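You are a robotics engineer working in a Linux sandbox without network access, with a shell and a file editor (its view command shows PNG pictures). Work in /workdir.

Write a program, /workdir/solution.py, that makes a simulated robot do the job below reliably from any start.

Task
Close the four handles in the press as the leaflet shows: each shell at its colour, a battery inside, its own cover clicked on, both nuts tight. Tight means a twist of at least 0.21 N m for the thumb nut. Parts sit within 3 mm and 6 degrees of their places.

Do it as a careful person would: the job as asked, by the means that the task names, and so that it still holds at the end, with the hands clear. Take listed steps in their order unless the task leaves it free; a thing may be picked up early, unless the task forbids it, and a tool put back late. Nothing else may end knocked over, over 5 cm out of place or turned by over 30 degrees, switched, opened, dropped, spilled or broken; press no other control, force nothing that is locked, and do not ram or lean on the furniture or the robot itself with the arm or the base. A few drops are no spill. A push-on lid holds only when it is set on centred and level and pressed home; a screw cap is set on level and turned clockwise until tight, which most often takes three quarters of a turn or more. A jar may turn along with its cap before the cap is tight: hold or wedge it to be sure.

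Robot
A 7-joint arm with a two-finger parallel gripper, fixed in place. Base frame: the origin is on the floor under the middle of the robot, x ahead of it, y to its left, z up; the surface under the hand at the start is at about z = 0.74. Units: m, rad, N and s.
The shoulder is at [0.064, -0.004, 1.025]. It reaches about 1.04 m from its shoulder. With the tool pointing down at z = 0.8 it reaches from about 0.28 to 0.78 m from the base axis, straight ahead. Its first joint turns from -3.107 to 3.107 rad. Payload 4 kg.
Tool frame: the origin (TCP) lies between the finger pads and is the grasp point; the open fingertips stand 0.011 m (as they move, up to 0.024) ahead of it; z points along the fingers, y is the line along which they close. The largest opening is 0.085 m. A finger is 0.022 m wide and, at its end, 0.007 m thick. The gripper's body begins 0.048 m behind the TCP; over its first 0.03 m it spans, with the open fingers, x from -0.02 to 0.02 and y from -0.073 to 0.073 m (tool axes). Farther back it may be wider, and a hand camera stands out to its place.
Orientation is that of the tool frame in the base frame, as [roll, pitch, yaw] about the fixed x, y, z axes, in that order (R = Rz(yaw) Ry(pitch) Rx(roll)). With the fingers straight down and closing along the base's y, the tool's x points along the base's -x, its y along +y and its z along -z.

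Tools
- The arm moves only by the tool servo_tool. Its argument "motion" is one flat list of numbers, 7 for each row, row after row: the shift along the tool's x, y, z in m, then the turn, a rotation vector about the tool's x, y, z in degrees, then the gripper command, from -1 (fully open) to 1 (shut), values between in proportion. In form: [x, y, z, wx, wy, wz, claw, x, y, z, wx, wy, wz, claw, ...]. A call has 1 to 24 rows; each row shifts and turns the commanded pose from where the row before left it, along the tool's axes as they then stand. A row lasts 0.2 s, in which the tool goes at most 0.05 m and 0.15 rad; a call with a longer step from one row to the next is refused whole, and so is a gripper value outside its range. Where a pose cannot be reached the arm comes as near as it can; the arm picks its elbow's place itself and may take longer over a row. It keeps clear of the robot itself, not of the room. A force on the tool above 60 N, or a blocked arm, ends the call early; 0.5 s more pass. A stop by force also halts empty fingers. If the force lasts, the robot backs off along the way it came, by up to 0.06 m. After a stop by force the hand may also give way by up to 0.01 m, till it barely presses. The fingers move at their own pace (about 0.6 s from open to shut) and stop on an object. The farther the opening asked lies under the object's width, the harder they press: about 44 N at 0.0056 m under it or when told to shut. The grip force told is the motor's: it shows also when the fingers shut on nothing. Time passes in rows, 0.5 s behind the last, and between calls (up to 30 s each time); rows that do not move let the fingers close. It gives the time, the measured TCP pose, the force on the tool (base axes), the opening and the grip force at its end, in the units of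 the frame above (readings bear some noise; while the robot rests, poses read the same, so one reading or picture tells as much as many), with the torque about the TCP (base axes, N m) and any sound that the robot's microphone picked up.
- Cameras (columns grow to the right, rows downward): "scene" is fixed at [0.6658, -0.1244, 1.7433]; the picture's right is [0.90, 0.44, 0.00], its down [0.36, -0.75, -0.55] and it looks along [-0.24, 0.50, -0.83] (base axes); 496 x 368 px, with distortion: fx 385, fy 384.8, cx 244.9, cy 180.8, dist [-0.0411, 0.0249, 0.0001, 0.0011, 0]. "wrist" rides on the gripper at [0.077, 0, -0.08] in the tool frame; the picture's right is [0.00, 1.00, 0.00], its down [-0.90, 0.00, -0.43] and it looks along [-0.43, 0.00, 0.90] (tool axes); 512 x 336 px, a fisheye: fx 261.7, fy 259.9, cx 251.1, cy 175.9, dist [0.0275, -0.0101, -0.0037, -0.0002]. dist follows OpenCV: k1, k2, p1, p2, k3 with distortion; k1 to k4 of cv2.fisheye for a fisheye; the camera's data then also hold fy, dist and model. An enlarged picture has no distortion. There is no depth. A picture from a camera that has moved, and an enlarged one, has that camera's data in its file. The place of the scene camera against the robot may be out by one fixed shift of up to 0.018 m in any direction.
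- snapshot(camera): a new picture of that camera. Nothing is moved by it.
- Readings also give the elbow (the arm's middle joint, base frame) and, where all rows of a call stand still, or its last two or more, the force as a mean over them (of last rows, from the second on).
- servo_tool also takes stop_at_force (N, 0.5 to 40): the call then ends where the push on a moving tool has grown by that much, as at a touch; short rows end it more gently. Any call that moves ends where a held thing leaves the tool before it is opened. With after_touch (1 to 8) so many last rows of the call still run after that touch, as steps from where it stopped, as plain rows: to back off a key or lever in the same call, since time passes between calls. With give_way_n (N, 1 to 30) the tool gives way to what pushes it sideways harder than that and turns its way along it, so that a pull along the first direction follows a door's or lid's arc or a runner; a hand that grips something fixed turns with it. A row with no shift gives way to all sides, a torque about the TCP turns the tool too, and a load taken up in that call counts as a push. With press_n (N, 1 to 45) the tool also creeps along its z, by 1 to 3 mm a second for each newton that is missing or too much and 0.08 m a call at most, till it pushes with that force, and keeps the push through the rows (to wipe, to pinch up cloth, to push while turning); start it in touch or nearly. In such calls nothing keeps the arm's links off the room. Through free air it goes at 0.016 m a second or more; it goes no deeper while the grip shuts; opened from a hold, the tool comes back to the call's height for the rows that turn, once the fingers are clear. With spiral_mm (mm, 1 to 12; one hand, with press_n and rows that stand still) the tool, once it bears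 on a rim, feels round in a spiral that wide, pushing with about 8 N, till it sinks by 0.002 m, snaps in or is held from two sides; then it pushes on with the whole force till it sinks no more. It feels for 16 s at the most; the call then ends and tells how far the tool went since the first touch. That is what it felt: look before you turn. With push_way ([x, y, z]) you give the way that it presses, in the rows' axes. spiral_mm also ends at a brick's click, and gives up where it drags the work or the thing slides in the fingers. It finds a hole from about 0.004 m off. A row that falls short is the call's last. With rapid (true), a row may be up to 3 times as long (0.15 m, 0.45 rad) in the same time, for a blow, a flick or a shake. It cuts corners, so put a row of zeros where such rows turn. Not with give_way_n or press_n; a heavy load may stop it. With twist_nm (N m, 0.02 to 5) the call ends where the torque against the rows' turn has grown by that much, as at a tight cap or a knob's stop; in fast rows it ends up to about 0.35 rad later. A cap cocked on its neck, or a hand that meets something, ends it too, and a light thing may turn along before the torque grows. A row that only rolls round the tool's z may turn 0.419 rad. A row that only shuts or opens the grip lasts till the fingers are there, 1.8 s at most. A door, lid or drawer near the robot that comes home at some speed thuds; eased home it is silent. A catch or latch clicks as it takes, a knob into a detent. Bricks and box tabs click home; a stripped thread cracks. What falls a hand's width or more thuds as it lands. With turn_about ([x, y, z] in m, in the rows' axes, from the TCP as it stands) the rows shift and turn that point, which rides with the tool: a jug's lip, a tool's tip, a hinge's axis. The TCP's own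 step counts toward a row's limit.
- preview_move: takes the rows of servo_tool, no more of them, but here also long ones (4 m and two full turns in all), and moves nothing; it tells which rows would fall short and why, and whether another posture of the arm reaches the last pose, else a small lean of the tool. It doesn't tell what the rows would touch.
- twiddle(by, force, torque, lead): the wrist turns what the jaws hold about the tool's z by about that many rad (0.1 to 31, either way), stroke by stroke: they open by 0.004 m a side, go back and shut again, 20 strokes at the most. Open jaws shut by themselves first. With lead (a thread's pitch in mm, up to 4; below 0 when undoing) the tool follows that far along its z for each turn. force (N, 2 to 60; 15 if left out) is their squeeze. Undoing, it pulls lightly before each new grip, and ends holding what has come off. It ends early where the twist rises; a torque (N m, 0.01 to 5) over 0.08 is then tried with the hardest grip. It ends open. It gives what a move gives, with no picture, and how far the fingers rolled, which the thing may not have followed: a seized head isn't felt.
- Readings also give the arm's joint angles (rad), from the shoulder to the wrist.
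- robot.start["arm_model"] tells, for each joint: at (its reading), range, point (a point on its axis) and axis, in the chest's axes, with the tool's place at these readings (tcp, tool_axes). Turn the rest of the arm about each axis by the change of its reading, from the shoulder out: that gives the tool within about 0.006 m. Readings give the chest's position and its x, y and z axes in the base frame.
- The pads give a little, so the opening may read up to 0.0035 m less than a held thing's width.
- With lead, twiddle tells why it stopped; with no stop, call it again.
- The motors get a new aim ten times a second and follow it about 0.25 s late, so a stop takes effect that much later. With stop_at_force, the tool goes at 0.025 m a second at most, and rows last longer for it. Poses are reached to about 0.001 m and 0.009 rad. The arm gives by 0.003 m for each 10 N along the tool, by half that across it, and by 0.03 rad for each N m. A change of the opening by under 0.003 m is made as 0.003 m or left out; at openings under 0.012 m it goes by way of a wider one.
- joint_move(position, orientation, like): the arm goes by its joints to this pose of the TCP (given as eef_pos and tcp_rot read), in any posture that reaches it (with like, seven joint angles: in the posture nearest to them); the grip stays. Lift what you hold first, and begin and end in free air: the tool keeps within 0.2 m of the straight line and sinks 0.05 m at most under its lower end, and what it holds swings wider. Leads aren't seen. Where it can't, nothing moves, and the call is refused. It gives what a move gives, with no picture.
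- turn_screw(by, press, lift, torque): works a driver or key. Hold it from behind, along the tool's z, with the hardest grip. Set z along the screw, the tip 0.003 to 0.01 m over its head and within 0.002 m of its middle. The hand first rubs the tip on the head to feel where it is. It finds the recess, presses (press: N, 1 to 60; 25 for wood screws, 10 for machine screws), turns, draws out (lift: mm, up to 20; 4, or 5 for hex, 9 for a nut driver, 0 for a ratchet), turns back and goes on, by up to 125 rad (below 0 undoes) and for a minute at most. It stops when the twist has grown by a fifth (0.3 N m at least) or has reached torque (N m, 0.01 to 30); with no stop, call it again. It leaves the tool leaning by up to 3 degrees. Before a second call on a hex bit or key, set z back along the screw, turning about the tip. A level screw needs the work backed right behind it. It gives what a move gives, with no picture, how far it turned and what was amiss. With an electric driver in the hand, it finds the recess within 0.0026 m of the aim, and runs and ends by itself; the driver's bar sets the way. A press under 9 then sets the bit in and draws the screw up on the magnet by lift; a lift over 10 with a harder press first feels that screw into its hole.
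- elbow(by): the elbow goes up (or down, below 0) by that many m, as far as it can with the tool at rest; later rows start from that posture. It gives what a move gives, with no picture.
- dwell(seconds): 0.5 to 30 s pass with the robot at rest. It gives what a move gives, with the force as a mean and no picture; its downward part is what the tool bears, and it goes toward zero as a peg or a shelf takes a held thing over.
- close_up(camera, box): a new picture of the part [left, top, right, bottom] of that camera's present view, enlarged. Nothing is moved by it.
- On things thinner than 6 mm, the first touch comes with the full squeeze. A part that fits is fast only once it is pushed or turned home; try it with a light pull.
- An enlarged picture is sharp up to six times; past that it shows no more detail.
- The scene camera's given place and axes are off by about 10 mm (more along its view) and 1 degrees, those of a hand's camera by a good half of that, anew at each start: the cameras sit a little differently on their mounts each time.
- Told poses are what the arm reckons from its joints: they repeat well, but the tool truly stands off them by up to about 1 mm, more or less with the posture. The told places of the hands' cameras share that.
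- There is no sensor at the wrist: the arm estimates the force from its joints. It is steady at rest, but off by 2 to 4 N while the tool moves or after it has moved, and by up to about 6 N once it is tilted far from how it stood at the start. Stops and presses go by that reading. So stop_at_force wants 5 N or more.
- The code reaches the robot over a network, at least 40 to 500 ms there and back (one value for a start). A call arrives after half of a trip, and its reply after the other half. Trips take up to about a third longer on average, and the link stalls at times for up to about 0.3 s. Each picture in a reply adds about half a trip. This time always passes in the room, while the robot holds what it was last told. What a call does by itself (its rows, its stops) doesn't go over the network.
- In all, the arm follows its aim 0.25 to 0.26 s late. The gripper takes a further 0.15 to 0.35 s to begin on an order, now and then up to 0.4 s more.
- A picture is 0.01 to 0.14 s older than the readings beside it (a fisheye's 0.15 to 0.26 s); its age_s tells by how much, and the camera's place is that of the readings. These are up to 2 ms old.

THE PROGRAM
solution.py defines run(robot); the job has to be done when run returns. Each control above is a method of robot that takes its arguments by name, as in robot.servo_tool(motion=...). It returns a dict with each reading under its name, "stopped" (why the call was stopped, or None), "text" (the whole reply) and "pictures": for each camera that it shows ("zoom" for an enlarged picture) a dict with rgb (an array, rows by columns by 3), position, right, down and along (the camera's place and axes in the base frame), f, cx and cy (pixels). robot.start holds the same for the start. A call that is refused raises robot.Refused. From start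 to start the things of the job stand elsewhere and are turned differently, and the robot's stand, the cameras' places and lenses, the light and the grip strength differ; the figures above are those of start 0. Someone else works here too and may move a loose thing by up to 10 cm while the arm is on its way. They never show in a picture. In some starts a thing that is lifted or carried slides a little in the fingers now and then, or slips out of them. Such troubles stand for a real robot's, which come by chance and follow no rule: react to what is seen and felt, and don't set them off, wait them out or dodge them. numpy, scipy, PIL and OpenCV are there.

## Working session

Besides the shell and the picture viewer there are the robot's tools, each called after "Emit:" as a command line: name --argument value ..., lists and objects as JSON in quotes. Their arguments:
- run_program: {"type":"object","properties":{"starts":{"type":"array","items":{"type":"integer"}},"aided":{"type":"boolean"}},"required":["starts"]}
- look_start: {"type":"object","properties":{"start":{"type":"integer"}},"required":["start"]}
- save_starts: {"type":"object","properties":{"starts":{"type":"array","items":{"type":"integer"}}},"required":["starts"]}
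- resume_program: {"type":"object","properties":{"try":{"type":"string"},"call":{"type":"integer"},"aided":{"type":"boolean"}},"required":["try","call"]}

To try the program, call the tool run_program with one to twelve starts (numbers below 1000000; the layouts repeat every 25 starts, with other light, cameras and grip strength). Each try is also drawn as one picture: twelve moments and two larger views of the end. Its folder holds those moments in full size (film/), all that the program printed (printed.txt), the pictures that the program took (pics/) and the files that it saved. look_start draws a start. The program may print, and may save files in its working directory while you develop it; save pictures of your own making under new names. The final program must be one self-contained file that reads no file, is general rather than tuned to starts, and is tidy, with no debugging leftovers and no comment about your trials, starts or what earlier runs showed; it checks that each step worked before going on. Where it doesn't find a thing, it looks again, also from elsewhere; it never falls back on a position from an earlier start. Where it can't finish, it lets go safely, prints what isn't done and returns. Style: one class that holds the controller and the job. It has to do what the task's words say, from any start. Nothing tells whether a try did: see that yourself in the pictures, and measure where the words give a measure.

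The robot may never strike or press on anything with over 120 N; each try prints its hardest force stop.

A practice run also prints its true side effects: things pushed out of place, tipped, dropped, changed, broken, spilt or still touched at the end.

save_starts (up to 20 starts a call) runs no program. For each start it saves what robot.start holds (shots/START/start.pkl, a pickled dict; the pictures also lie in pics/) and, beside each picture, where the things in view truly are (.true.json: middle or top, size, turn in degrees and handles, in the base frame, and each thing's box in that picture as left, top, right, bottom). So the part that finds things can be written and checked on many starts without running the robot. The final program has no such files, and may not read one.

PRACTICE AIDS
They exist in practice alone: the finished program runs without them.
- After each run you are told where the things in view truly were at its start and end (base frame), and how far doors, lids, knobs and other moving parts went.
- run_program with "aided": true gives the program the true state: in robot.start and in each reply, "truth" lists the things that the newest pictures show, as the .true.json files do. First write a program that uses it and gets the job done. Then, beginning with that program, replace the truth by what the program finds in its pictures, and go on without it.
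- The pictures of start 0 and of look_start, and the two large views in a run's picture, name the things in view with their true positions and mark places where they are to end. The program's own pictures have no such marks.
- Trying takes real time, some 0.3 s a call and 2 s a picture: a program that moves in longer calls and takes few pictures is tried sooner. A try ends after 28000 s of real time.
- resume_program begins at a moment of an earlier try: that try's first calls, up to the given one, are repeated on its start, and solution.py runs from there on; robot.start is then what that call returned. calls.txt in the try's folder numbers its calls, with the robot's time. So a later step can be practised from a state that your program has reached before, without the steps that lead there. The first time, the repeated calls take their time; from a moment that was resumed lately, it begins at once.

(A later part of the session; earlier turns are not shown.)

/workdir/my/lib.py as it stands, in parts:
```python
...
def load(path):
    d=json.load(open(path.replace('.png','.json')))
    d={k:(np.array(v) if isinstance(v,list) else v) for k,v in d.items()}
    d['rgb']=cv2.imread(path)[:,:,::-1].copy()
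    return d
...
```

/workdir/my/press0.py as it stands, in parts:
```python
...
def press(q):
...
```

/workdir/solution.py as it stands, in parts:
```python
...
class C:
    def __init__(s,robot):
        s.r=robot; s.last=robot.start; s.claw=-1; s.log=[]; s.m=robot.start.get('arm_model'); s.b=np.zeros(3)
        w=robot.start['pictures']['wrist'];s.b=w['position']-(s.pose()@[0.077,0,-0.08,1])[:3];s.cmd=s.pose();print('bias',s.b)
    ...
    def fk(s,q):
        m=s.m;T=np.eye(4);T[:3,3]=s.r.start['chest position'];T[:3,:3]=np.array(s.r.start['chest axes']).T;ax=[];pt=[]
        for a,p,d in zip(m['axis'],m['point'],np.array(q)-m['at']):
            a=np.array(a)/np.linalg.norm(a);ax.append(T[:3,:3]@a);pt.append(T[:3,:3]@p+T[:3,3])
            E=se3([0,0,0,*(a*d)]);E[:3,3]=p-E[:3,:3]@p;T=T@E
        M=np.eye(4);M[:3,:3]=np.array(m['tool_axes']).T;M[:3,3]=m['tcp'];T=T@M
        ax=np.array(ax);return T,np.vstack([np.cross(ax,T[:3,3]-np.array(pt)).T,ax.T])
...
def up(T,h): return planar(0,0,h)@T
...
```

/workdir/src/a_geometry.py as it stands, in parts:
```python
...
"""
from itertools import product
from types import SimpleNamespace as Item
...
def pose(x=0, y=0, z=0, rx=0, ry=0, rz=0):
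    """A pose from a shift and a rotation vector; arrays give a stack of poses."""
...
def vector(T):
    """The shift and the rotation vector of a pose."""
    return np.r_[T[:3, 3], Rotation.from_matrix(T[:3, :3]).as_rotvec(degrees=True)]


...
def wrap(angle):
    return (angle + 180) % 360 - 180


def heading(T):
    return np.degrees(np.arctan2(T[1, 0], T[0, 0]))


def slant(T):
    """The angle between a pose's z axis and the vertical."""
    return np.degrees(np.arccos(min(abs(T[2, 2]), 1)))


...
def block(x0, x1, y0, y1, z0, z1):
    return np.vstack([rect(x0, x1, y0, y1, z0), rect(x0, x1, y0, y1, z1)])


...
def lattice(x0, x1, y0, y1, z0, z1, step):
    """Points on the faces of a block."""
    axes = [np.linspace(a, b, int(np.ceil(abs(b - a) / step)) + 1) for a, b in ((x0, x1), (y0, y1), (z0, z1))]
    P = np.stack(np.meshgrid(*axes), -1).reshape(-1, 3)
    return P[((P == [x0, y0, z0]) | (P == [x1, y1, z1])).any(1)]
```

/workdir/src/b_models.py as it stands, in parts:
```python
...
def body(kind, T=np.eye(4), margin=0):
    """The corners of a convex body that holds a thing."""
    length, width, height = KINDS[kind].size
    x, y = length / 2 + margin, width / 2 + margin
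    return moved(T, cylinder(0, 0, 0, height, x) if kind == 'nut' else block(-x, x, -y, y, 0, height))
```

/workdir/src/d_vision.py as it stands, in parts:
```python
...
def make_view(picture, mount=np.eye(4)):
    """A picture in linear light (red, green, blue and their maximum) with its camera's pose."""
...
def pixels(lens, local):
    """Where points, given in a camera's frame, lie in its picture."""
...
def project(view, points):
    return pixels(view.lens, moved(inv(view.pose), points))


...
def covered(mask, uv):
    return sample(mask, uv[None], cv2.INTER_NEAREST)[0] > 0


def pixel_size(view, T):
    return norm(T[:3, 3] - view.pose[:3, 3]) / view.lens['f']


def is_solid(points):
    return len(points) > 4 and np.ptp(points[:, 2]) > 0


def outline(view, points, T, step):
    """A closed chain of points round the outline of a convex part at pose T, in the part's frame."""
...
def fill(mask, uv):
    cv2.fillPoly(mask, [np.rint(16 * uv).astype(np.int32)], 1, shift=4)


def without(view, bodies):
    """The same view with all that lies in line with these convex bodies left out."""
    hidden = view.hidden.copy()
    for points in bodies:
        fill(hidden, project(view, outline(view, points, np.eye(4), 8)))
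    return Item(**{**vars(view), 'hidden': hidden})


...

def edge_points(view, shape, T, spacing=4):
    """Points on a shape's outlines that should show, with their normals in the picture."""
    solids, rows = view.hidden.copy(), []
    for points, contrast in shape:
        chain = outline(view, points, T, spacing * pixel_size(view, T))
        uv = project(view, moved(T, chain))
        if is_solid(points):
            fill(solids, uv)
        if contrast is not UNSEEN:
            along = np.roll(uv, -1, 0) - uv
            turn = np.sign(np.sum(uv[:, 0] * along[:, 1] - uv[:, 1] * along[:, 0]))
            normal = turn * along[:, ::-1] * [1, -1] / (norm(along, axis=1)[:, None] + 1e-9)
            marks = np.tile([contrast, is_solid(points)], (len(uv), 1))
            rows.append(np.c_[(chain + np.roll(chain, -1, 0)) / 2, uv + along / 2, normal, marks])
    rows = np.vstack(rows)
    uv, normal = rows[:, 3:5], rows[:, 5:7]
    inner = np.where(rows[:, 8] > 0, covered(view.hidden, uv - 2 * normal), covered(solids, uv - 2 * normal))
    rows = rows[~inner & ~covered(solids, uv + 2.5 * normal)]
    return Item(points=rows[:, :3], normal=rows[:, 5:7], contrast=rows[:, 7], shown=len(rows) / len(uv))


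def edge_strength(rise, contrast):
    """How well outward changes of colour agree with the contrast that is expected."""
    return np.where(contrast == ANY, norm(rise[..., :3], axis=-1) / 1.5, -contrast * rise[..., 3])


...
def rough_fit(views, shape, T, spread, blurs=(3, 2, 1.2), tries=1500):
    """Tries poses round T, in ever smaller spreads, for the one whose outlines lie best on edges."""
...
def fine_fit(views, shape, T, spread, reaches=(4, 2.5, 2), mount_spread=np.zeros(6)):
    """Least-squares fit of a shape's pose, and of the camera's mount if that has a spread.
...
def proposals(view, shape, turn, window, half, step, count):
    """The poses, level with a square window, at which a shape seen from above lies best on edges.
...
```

View /workdir/my/m.png

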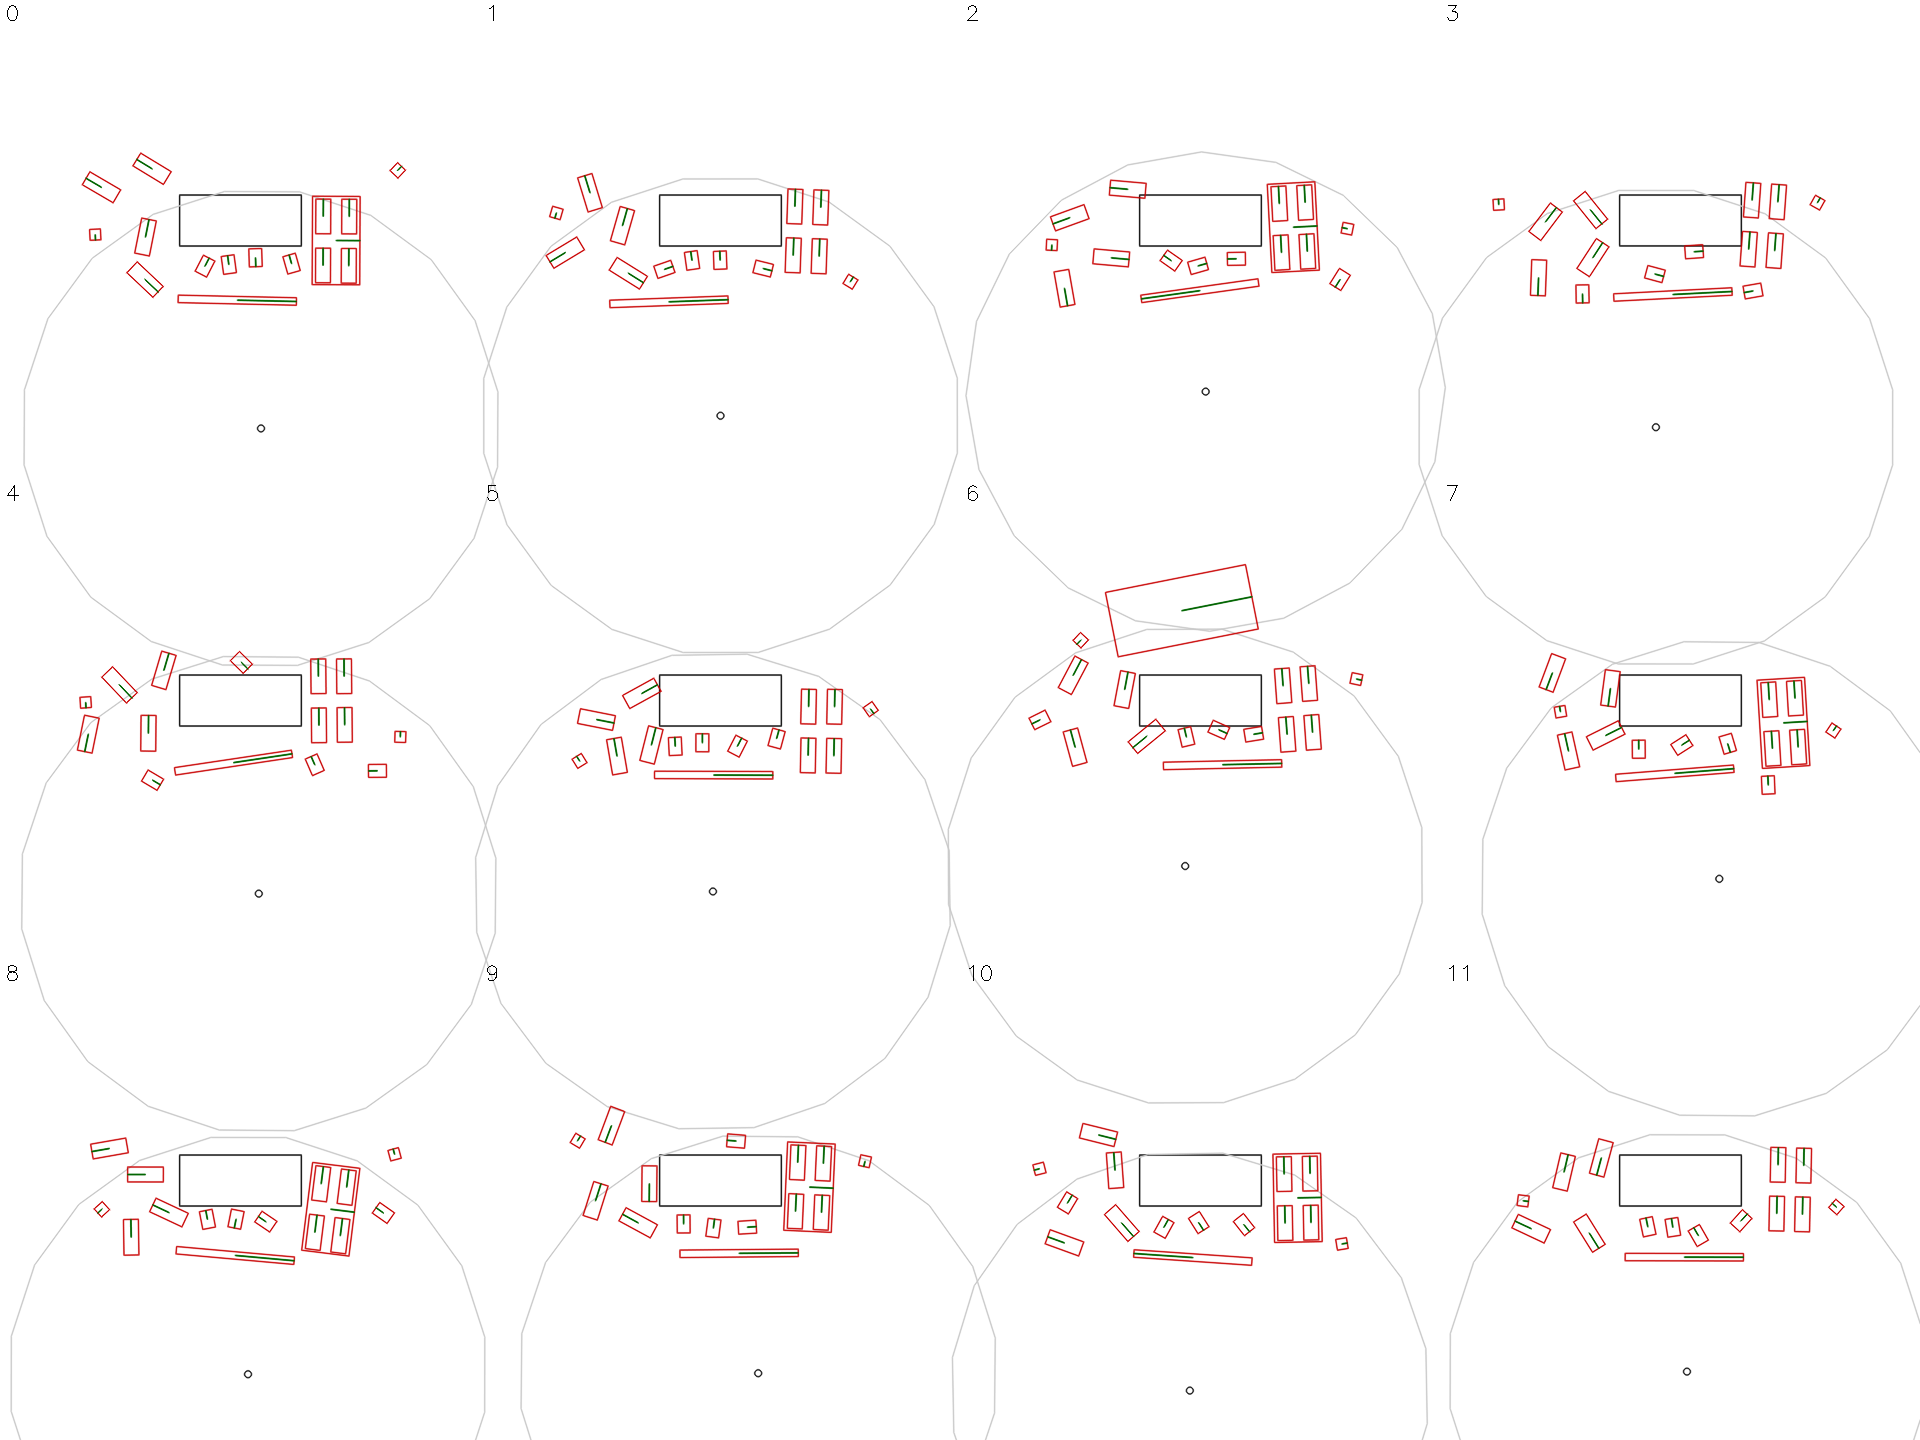

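```bash
cd /workdir; cat > src/c_arm.py <<'E'
# ---------------------------------------------------------------- the arm and its hand

DOWN = pose(rx=180)
CAMERA_PLACE = np.array([77, 0, -80])
FULLY_OPEN = 85
ROW_SHIFT, ROW_TURN = 46, 8
GRID_CORNER, GRID_SIZE = np.array([-550, -800]), (1200, 1600)


def fingertip(opening):
    """How far the fingertips stand ahead of the TCP."""
    return 24 - 57.15 * (0.996 - np.sqrt(1 - (opening / 114.3 - 0.09) ** 2))


def finger_blocks(opening):
    y, z = opening / 2, fingertip(opening)
    links = ((11, 0, 7, 0, 8), (11, 0, 11, 8, 36), (19, -1, 13, 35, 70), (13, 13, 32, 42, 70))
    return [(-x, x, s * (y + y0), s * (y + y1), z - z1, z - z0) for s in SIDES for x, y0, y1, z0, z1 in links]


@cache
def hand_points(opening, step):
    """Points on the fingers, the gripper's body, the cameras and the wrist, in the tool's frame."""
    bulk = ((-20, 20, -73, 73, -78, -48), (-46, 46, -46, 46, -260, -78), (46, 104, -24, 24, -125, -66),
            (-72, -46, -26, 26, -135, -88), (46, 85, -52, 52, -215, -140))
    return np.vstack([lattice(*b, step) for b in finger_blocks(opening)] + [lattice(*b, 16) for b in bulk])


def arm_measures(start):
    model = start['arm_model']
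    joints = 1000 * np.array([*model['point'], model['tcp']])
    shoulder = 1000 * np.array(start['chest position']) + [joints[0, 0], joints[0, 1], joints[1, 2]]
    return Item(shoulder=shoulder, lengths=norm(np.diff(joints[1::2], axis=0), axis=1))


def joint_angles(arm, T):
    """The joint angles that put the tool at T with the elbow up."""
    upper, fore, hand = arm.lengths
    wrist = T[..., :3, 3] - hand * T[..., :3, 2] - arm.shoulder
    reach = norm(wrist, axis=-1)
    turn = np.arctan2(wrist[..., 1], wrist[..., 0])
    bend = np.arccos(np.clip((reach ** 2 - upper ** 2 - fore ** 2) / (2 * upper * fore), -1, 1))
    lean = np.arccos(wrist[..., 2] / reach) - np.arctan2(fore * np.sin(bend), upper + fore * np.cos(bend))
    M = pose(ry=-np.degrees(lean + bend)) @ pose(rz=-np.degrees(turn)) @ T @ pose(rz=180)
    sign = np.where(M[..., 0, 2] < 0, -1, 1)
    return np.stack([turn, lean, 0 * turn, bend, -np.arctan2(sign * M[..., 1, 2], sign * M[..., 0, 2]),
                     sign * np.arccos(np.clip(M[..., 2, 2], -1, 1)),
                     -np.arctan2(sign * M[..., 2, 1], -sign * M[..., 2, 0])], -1)


def reachable(arm, T, slack=0):
    q = abs(joint_angles(arm, T))
    return ((q[..., 3] > 0.4 - slack) & (q[..., 3] < 2.47 + slack / 4) & (q[..., 4] < 1.2 + 2 * slack)
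            & (q[..., 5] < 1.9 + slack / 2) & (q[..., 6] < 2.75 + slack))


def bearing(arm, T):
    return np.degrees(np.arctan2(T[1, 3] - arm.shoulder[1], T[0, 3] - arm.shoulder[0]))


def route(arm, A, B, lift=0, pull=0):
    """The way of the tool from A to B, bowed upward and toward the robot, as a function of 0 to 1.

    The tool turns the way round that the last joint allows."""
    def split(T):
        axis = np.cross([0, 0, -1], T[:3, 2])
        tilt = axis * slant(T) / max(norm(axis), 1e-9)
        return tilt, heading(pose(0, 0, 0, *-tilt) @ T)

    (tilt_a, yaw_a), (tilt_b, yaw_b) = split(A), split(B)
    turn = wrap(yaw_b - yaw_a)
    if abs(turn) > 20:
        turn = wrap(yaw_b - bearing(arm, B)) - wrap(yaw_a - bearing(arm, A)) + wrap(bearing(arm, B) - bearing(arm, A))
    inward = (arm.shoulder - (A[:3, 3] + B[:3, 3]) / 2) * [1, 1, 0]
    bow = pull * inward / norm(inward) + [0, 0, lift]

    def at(s):
        place = A[:3, 3] + np.outer(s, B[:3, 3] - A[:3, 3]) + np.outer(1 - (2 * s - 1) ** 6, bow)
        return pose(*place.T, *(tilt_a + np.outer(s, tilt_b - tilt_a)).T) @ pose(rz=yaw_a + s * turn) @ DOWN
    return at


def waypoints(way, shift=ROW_SHIFT, turn=ROW_TURN):
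    """Poses along a way, one for each row, with a soft start and a soft end."""
    s = np.linspace(0, 1, 200)
    T = way(s)
    steps = inv(T[:-1]) @ T[1:]
    turns = np.degrees(Rotation.from_matrix(steps[:, :3, :3]).magnitude())
    effort = np.r_[0, np.cumsum(np.maximum(norm(steps[:, :3, 3], axis=1) / shift, turns / turn) + 1e-9)]
    rows = np.arange(np.ceil(effort[-1] + 1.2))
    done = np.cumsum(np.minimum(np.minimum(rows, rows[::-1]) * 0.4 + 0.4, 1))
    return way(np.interp(done / done[-1] * effort[-1], effort, s))


def height_map(frame, bodies, margin):
    """The heights of convex bodies, widened by a margin, on a grid of 1 mm in the press's frame."""
    heights = np.full(GRID_SIZE, -PLATE_HEIGHT, np.float32)
    for points in sorted((moved(inv(frame), points) for points in bodies), key=lambda points: points[:, 2].max()):
        hull = cv2.convexHull(np.int32(np.rint(16 * (points[:, :2] - GRID_CORNER)[:, ::-1])))
        cv2.fillConvexPoly(heights, hull, float(points[:, 2].max()), shift=4)
    return Item(frame=frame, heights=cv2.dilate(heights, cv2.getStructuringElement(cv2.MORPH_ELLIPSE, (2 * margin + 1,) * 2)))


def headroom(ground, T, points):
    """How far the points of a body at pose T stay above a height map."""
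    P = moved(inv(ground.frame) @ T, points)
    cell = np.clip(np.rint(P[..., :2] - GRID_CORNER).astype(int), 0, np.subtract(GRID_SIZE, 1))
    return (P[..., 2] - ground.heights[cell[..., 0], cell[..., 1]]).min(-1)


E
sed -i 's/^from itertools import product/from functools import cache\nfrom itertools import product/' src/a_geometry.py
python3 - <<'E'
import re
p='/workdir/src/d_vision.py';s=open(p).read()
old=s[s.index("def edge_points"):s.index("def edge_strength")]
new='''def edge_points(view, shape, T, spacing=4):
    """Points on a shape's outlines that should show, with their normals in the picture."""
    solids, rows = view.hidden.copy(), []
    top = max(points[:, 2].max() for points, _ in shape)
    for points, contrast in shape:
        chain = outline(view, points, T, spacing * pixel_size(view, T))
        uv = project(view, moved(T, chain))
        if is_solid(points):
            fill(solids, uv)
        if contrast is not UNSEEN:
            along = np.roll(uv, -1, 0) - uv
            turn = np.sign(np.sum(uv[:, 0] * along[:, 1] - uv[:, 1] * along[:, 0]))
            normal = turn * along[:, ::-1] * [1, -1] / (norm(along, axis=1)[:, None] + 1e-9)
            marks = np.tile([contrast, is_solid(points), points[:, 2].min() == top], (len(uv), 1))
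            rows.append(np.c_[(chain + np.roll(chain, -1, 0)) / 2, uv + along / 2, normal, marks])
    rows = np.vstack(rows)
    uv, normal, solid, on_top = rows[:, 3:5], rows[:, 5:7], rows[:, 8] > 0, rows[:, 9] > 0
    inner, outer = uv - 2 * normal, uv + 2.5 * normal
    unseen = (covered(view.hidden, inner) | covered(view.hidden, outer)
              | ~on_top & (covered(solids, outer) | ~solid & covered(solids, inner)))
    rows = rows[~unseen]
    return Item(points=rows[:, :3], normal=rows[:, 5:7], contrast=rows[:, 7], shown=1 - unseen.mean())


'''
s=s.replace(old,new);open(p,'w').write(s)
E
cat > src/g_job.py <<'E'
# ---------------------------------------------------------------- the controller and the job

class HandlePressJob:
    """Drives the robot through the leaflet's steps, checking each of them."""

    def __init__(self, robot):
        self.robot, self.state = robot, robot.start
        self.arm = arm_measures(robot.start)
        self.mount, self.bias = np.eye(4), np.zeros(3)
        self.aim = self.tool()
        self.opening = FULLY_OPEN
        self.press = self.leaflet = self.held = None
        self.things, self.fixtures = [], []

    # ------------------------------------------------------------ moving

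    def tool(self):
        """The tool's measured pose."""
        T = pose(*1000 * np.array(self.state['eef_pos']) + self.bias)
        T[:3, :3] = Rotation.from_euler('xyz', self.state['tcp_rot']).as_matrix()
        return T

    def width(self):
        return 1000 * self.state['grip_width']

    def servo(self, poses=(), rest=0, **options):
        """Takes the tool through poses, a row for each, and rests. Gives the reason if it was stopped."""
        chain = [self.aim, *poses]
        chain += chain[-1:] * rest
        claw = 1 - 2 * self.opening / FULLY_OPEN
        rows = [[*vector(inv(A) @ B) / [1000, 1000, 1000, 1, 1, 1], claw] for A, B in zip(chain, chain[1:])]
        for first in range(0, len(rows), 24):
            self.state = self.robot.servo_tool(motion=np.ravel(rows[first:first + 24]).tolist(), **options)
            if self.state['stopped']:
                self.aim = self.tool()
                return self.state['stopped']
        self.aim = chain[-1]
        return None

    def settle(self):
        """At rest in free air the commanded pose is where the tool is."""
        miss = vector(inv(self.aim) @ self.tool())
        if norm(miss[:3]) > 1.5 or norm(miss[3:]) > 0.7:
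            self.aim = self.tool()

    def straight(self, T, rest=0, shift=ROW_SHIFT, **options):
        return self.servo(waypoints(route(self.arm, self.aim, T), shift), rest, **options)

    def swing(self, T):
        """Goes to T by the joints, into the posture with the elbow up."""
        try:
            self.state = self.robot.joint_move(position=((T[:3, 3] - self.bias) / 1000).tolist(),
                                               orientation=Rotation.from_matrix(T[:3, :3]).as_euler('xyz').tolist(),
                                               like=joint_angles(self.arm, T).tolist())
        except self.robot.Refused:
            return False
        self.aim = T
        self.servo(rest=1)
        self.settle()
        return True

    def obstacles(self, but=None):
        return self.fixtures + [body(thing.kind, thing.pose) for thing in self.things if thing is not but]

    def moving_points(self):
        """Points on the hand and on what it holds."""
        points = hand_points(self.opening, 8)
        if self.held:
            x, y, z = KINDS[self.held.kind].size
            points = np.vstack([points, moved(self.held.in_hand, lattice(-x / 2, x / 2, -y / 2, y / 2, 0, z, 8))])
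        return points

    def travel(self, T):
        """Goes to T through free air by the lowest way that clears all that is known."""
        ground, points = height_map(self.press, self.obstacles(), 10), self.moving_points()
        best = None
        for lift, pull in sorted(product((0, 20, 40, 70, 110), (0, 40, 90, 160)), key=sum):
            way = route(self.arm, self.aim, T, lift, pull)
            poses = waypoints(way, 10, 4)
            room = headroom(ground, np.array([self.aim, *poses]), points)
            lack = max(min(8, room[0] - 1, room[-1] - 1) - room.min(), 0) + np.sum(~reachable(self.arm, poses, 0.2))
            if best is None or lack < best[0]:
                best = lack, way
            if lack == 0:
                break
        stopped = self.servo(waypoints(best[1]), rest=2)
        if not stopped:
            self.settle()
        return stopped

    def set_fingers(self, opening):
        self.opening = opening
        self.servo(rest=3)

    # ------------------------------------------------------------ looking

    def look(self, at=None):
        """A picture from the wrist, enlarged round these points if any, with the fingers left out."""
        if at is None:
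            picture = self.robot.snapshot(camera='wrist')['pictures']['wrist']
        else:
            lens = self.robot.start['pictures']['wrist']
            uv = pixels(lens, moved(inv(self.tool() @ self.camera @ self.mount), at))
            limit = np.array(lens['rgb'].shape[1::-1])
            half = np.clip(np.ptp(uv, axis=0).max() / 2 + 12, 55, 150)
            centre = np.clip((uv.min(0) + uv.max(0)) / 2, half, limit - half)
            box = np.r_[centre - half, centre + half].astype(int).tolist()
            picture = self.robot.close_up(camera='wrist', box=box)['pictures']['zoom']
        view = make_view(picture, self.mount)
        view.tool = self.tool()
        return view

    def past_fingers(self, view, margin=1):
        grow = margin * np.array([-1, 1, 0, 0, 0, 1])
        return without(view, [moved(view.tool, block(*b + grow)) for b in finger_blocks(view.width)])

    def viewpoint(self, target, distance, turn=0, pitch=15, roll=0):
        """A reachable tool pose from which the wrist camera sees the target's origin clear of the fingers."""
        sight = CAMERA_PLACE + distance * np.array([-np.sin(0.26), 0, np.cos(0.26)])
        for more in range(0, 40, 5):
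            T = (pose(*target[:3, 3], rz=bearing(self.arm, target) + turn) @ pose(ry=-pitch - more, rx=roll)
                 @ DOWN @ pose(*-sight))
            if reachable(self.arm, T):
                return T
        return None

E
cat > my/dev_survey.py <<'E'
import pickle,time
np.set_printoptions(precision=2,suppress=True,linewidth=170)
def run(robot):
    j=HandlePressJob(robot);t0=time.time()
    w=robot.start['pictures']['wrist'];j.bias=1000*w['position']-moved(j.tool(),[CAMERA_PLACE])[0];j.aim=j.tool()
    v=make_view(robot.start['pictures']['scene'])
    P=proposals(v,[(PLATE,BRIGHT)],180,pose(400,100,754),600,6,3)
    T1=rough_fit([v],PRESS,P[0][1]@pose(rz=180*(P[0][1][0,0]<0)),np.array([8,8,0,0,0,3]),blurs=(1.2,0.8),tries=300)
    j.press=fine_fit([v],PRESS,T1,[5,5,0,0,0,2],reaches=(2.5,2)).pose
    log=[]
    def shot(tag):
        v=j.look();log.append(dict(tag=tag,pic=v.lens,tool=v.tool,aim=j.aim,state={k:x for k,x in j.state.items() if k not in('pictures','truth')}))
        print(tag,j.state['time'],round(time.time()-t0),vector(inv(j.aim)@j.tool()),np.array(j.state['joint angles'])-joint_angles(j.arm,j.tool()),j.state['stopped'])
        return v
    print(j.swing(j.viewpoint(j.press@pose(-20),370)))
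    v=shot('over')
    P=proposals(v,[(PLATE,BRIGHT)],180,j.press,300,4,1)
    T=P[0][1];T=T@pose(rz=180*(T[:3,0]@j.press[:3,0]<0))
    T=rough_fit([v],PRESS,T,np.array([8,8,15,0,0,3]),blurs=(2,1.2),tries=400)
    f=fine_fit([v],PRESS,T,[5,5,10,1,1,2]);print(f.share,vector(f.pose));j.press=pose(*f.pose[:2,3],754,rz=heading(f.pose))
    for tag,(x,y,d,turn,pitch,roll) in dict(right=(-30,-300,340,0,15,0),c1=(0,-60,210,-55,0,0),c2=(0,-50,200,0,30,0),c3=(0,50,200,0,-5,0),c4=(0,60,210,55,0,0),left=(-30,310,340,0,15,0)).items():
        T=j.viewpoint(j.press@pose(x,y),d,turn,pitch,roll);j.travel(T);shot(tag)
    pickle.dump(dict(log=log,press=j.press,bias=j.bias),open('survey.pkl','wb'))
E
cat src/*.py my/dev_survey.py > solution.py; python3 - <<'E'
import sys,pickle;sys.path.insert(0,'/workdir');sys.dont_write_bytecode=True
from solution import *
for s in range(12):
    st=pickle.load(open(f'/workdir/shots/{s}/start.pkl','rb'))
    j=HandlePressJob(Item(start=st))
    w=make_view(st['pictures']['wrist'])
    print(j.arm.shoulder,j.arm.lengths,joint_angles(j.arm,j.tool()),st['joint angles'],(inv(j.tool())@w.told)[:3,3])
print(len(hand_points(60,4)),len(hand_points(60,8)))
j.press=pose(440,420,754,rz=45)
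for a in [(-20,0,370,0,15,0),(-30,-300,340,0,15,0),(0,-60,210,-55,0,0),(0,-50,200,0,30,0),(0,50,200,0,-5,0),(0,60,210,55,0,0),(-30,310,340,0,15,0)]:
    T=j.viewpoint(j.press@pose(*a[:2]),*a[2:]);W=waypoints(route(j.arm,j.aim,T));st=np.array([vector(inv(A)@B) for A,B in zip([j.aim,*W],W)]);j.aim=T
    print(T[:3,3],slant(T),joint_angles(j.arm,T),len(W),norm(st[:,:3],axis=1).max(),norm(st[:,3:],axis=1).max(),abs(W[-1]-T).max())
E
```

```text
[  60.1   -0.1 1024.7] [420.69 314.46 309.5 ] [0.82 0.3  0.   1.47 0.   1.38 2.32] [0.803, 0.297, -0.016, 1.466, 0.005, 1.381, 2.323] [ 77.9    0.61 -79.8 ]
[  59.8    0.  1024.9] [420.81 314.4  309.5 ] [1.56 0.27 0.   1.32 0.   1.55 1.59] [1.593, 0.269, 0.056, 1.325, -0.014, 1.552, 1.604] [ 76.64  -1.16 -79.75]
[  60.    -0.1 1024.6] [420.84 314.48 309.5 ] [-0.04  0.22 -0.    1.41 -0.    1.51 -3.1 ] [0.885, 0.611, 1.695, 1.443, -0.616, 1.745, -2.429] [ 76.34   0.99 -79.95]
[  59.8   -0.1 1024.9] [420.76 314.46 309.5 ] [-0.16  0.21 -0.    1.43 -0.    1.5  -2.98] [0.155, 0.209, 0.408, 1.443, -0.084, 1.506, -2.892] [ 76.5    1.07 -80.  ]
[  59.9    0.  1024.8] [420.77 314.4  309.5 ] [0.93 0.26 0.   1.37 0.   1.51 2.21] [1.018, 0.257, 0.124, 1.377, -0.031, 1.51, 2.244] [ 77.     0.82 -79.6 ]
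[  60.     0.1 1024.9] [420.72 314.39 309.5 ] [1.07 0.31 0.   1.56 0.   1.28 2.07] [1.058, 0.307, -0.012, 1.555, 0.003, 1.279, 2.072] [ 78.3   -0.19 -79.4 ]
[  60.     0.  1024.4] [420.72 314.42 309.5 ] [1.01 0.31 0.   1.6  0.   1.23 2.13] [0.993, 0.312, -0.024, 1.6, 0.009, 1.227, 2.124] [ 76.7    1.21 -79.6 ]
[  60.    -0.1 1024.9] [420.82 314.39 309.5 ] [0.39 0.21 0.   1.39 0.   1.53 2.75] [-0.086, 0.272, -0.644, 1.377, 0.162, 1.546, 2.597] [ 77.9   -0.12 -79.5 ]
[  60.1    0.1 1024.8] [420.87 314.4  309.5 ] [ 0.09  0.25  0.    1.66 -0.    1.23  3.05] [2.288, -0.721, 1.539, 1.689, 0.721, 1.501, 2.32] [ 78.04   0.8  -79.36]
[  60.    -0.1 1024.8] [420.71 314.39 309.5 ] [ 1.08  0.32  0.    1.59 -0.    1.23  2.06] [1.079, 0.319, 0.003, 1.588, -0.002, 1.234, 2.066] [ 76.6   -0.43 -76.5 ]
[  59.9    0.  1024.6] [420.88 314.44 309.5 ] [ 0.24  0.22  0.    1.55 -0.    1.36  2.9 ] [-0.532, 0.428, -1.143, 1.527, 0.391, 1.436, 2.513] [ 75.84   1.3  -79.75]
[  60.     0.  1024.8] [420.7  314.42 309.5 ] [ 1.45  0.36  0.    1.52 -0.    1.25  1.69] [1.396, 0.367, -0.073, 1.522, 0.028, 1.253, 1.67] [ 77.9   -0.74 -79.8 ]
2348 1244
[ 389.48  365.5  1026.8 ] 15.000000000000018 [ 0.84  0.28  0.    1.63  0.    0.97 -0.  ] 18 17.53298740824823 8.107773938572992 3.3306690738754696e-16
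[579.32 169.79 996.8 ] 15.000000000000018 [ 0.32  0.42  0.    1.51  0.    0.94 -0.  ] 8 42.86075459490435 4.669496107176556 3.3306690738754696e-16
[460.02 382.83 876.94] 0.0 [ 0.76  0.73  0.    1.35  0.    1.06 -0.99] 8 42.500702328550105 5.424819585151938 1.942890293094024e-16
[417.54 331.11 839.31] 29.999999999999964 [ 0.75  0.5   0.    2.21 -0.   -0.1   0.  ] 10 9.141342538665027 7.563196079321751 4.996003610813204e-16
[395.22 442.91 869.08] 4.999999999999919 [ 0.92  0.8   0.    1.24  0.    1.19 -0.  ] 6 26.779039888055085 8.277018831661698 1.4155343563970746e-15
[405.02 440.65 876.94] 0.0 [0.91 0.74 0.   1.33 0.   1.08 0.99] 9 1.7246927800461778 7.596463006611167 2.220446049250313e-16
[187.62 565.04 996.8 ] 15.000000000000018 [ 1.35  0.5   0.    1.39  0.    0.99 -0.  ] 8 43.38509371268165 5.46494710417122 3.3306690738754696e-16
```

```bash
cd /workdir; sed -i 's/c2=(0,-50,200,0,30,0)/c2=(20,-50,220,0,25,0)/' my/dev_survey.py; cat src/*.py my/dev_survey.py > solution.py
```

```text
(no output)
```

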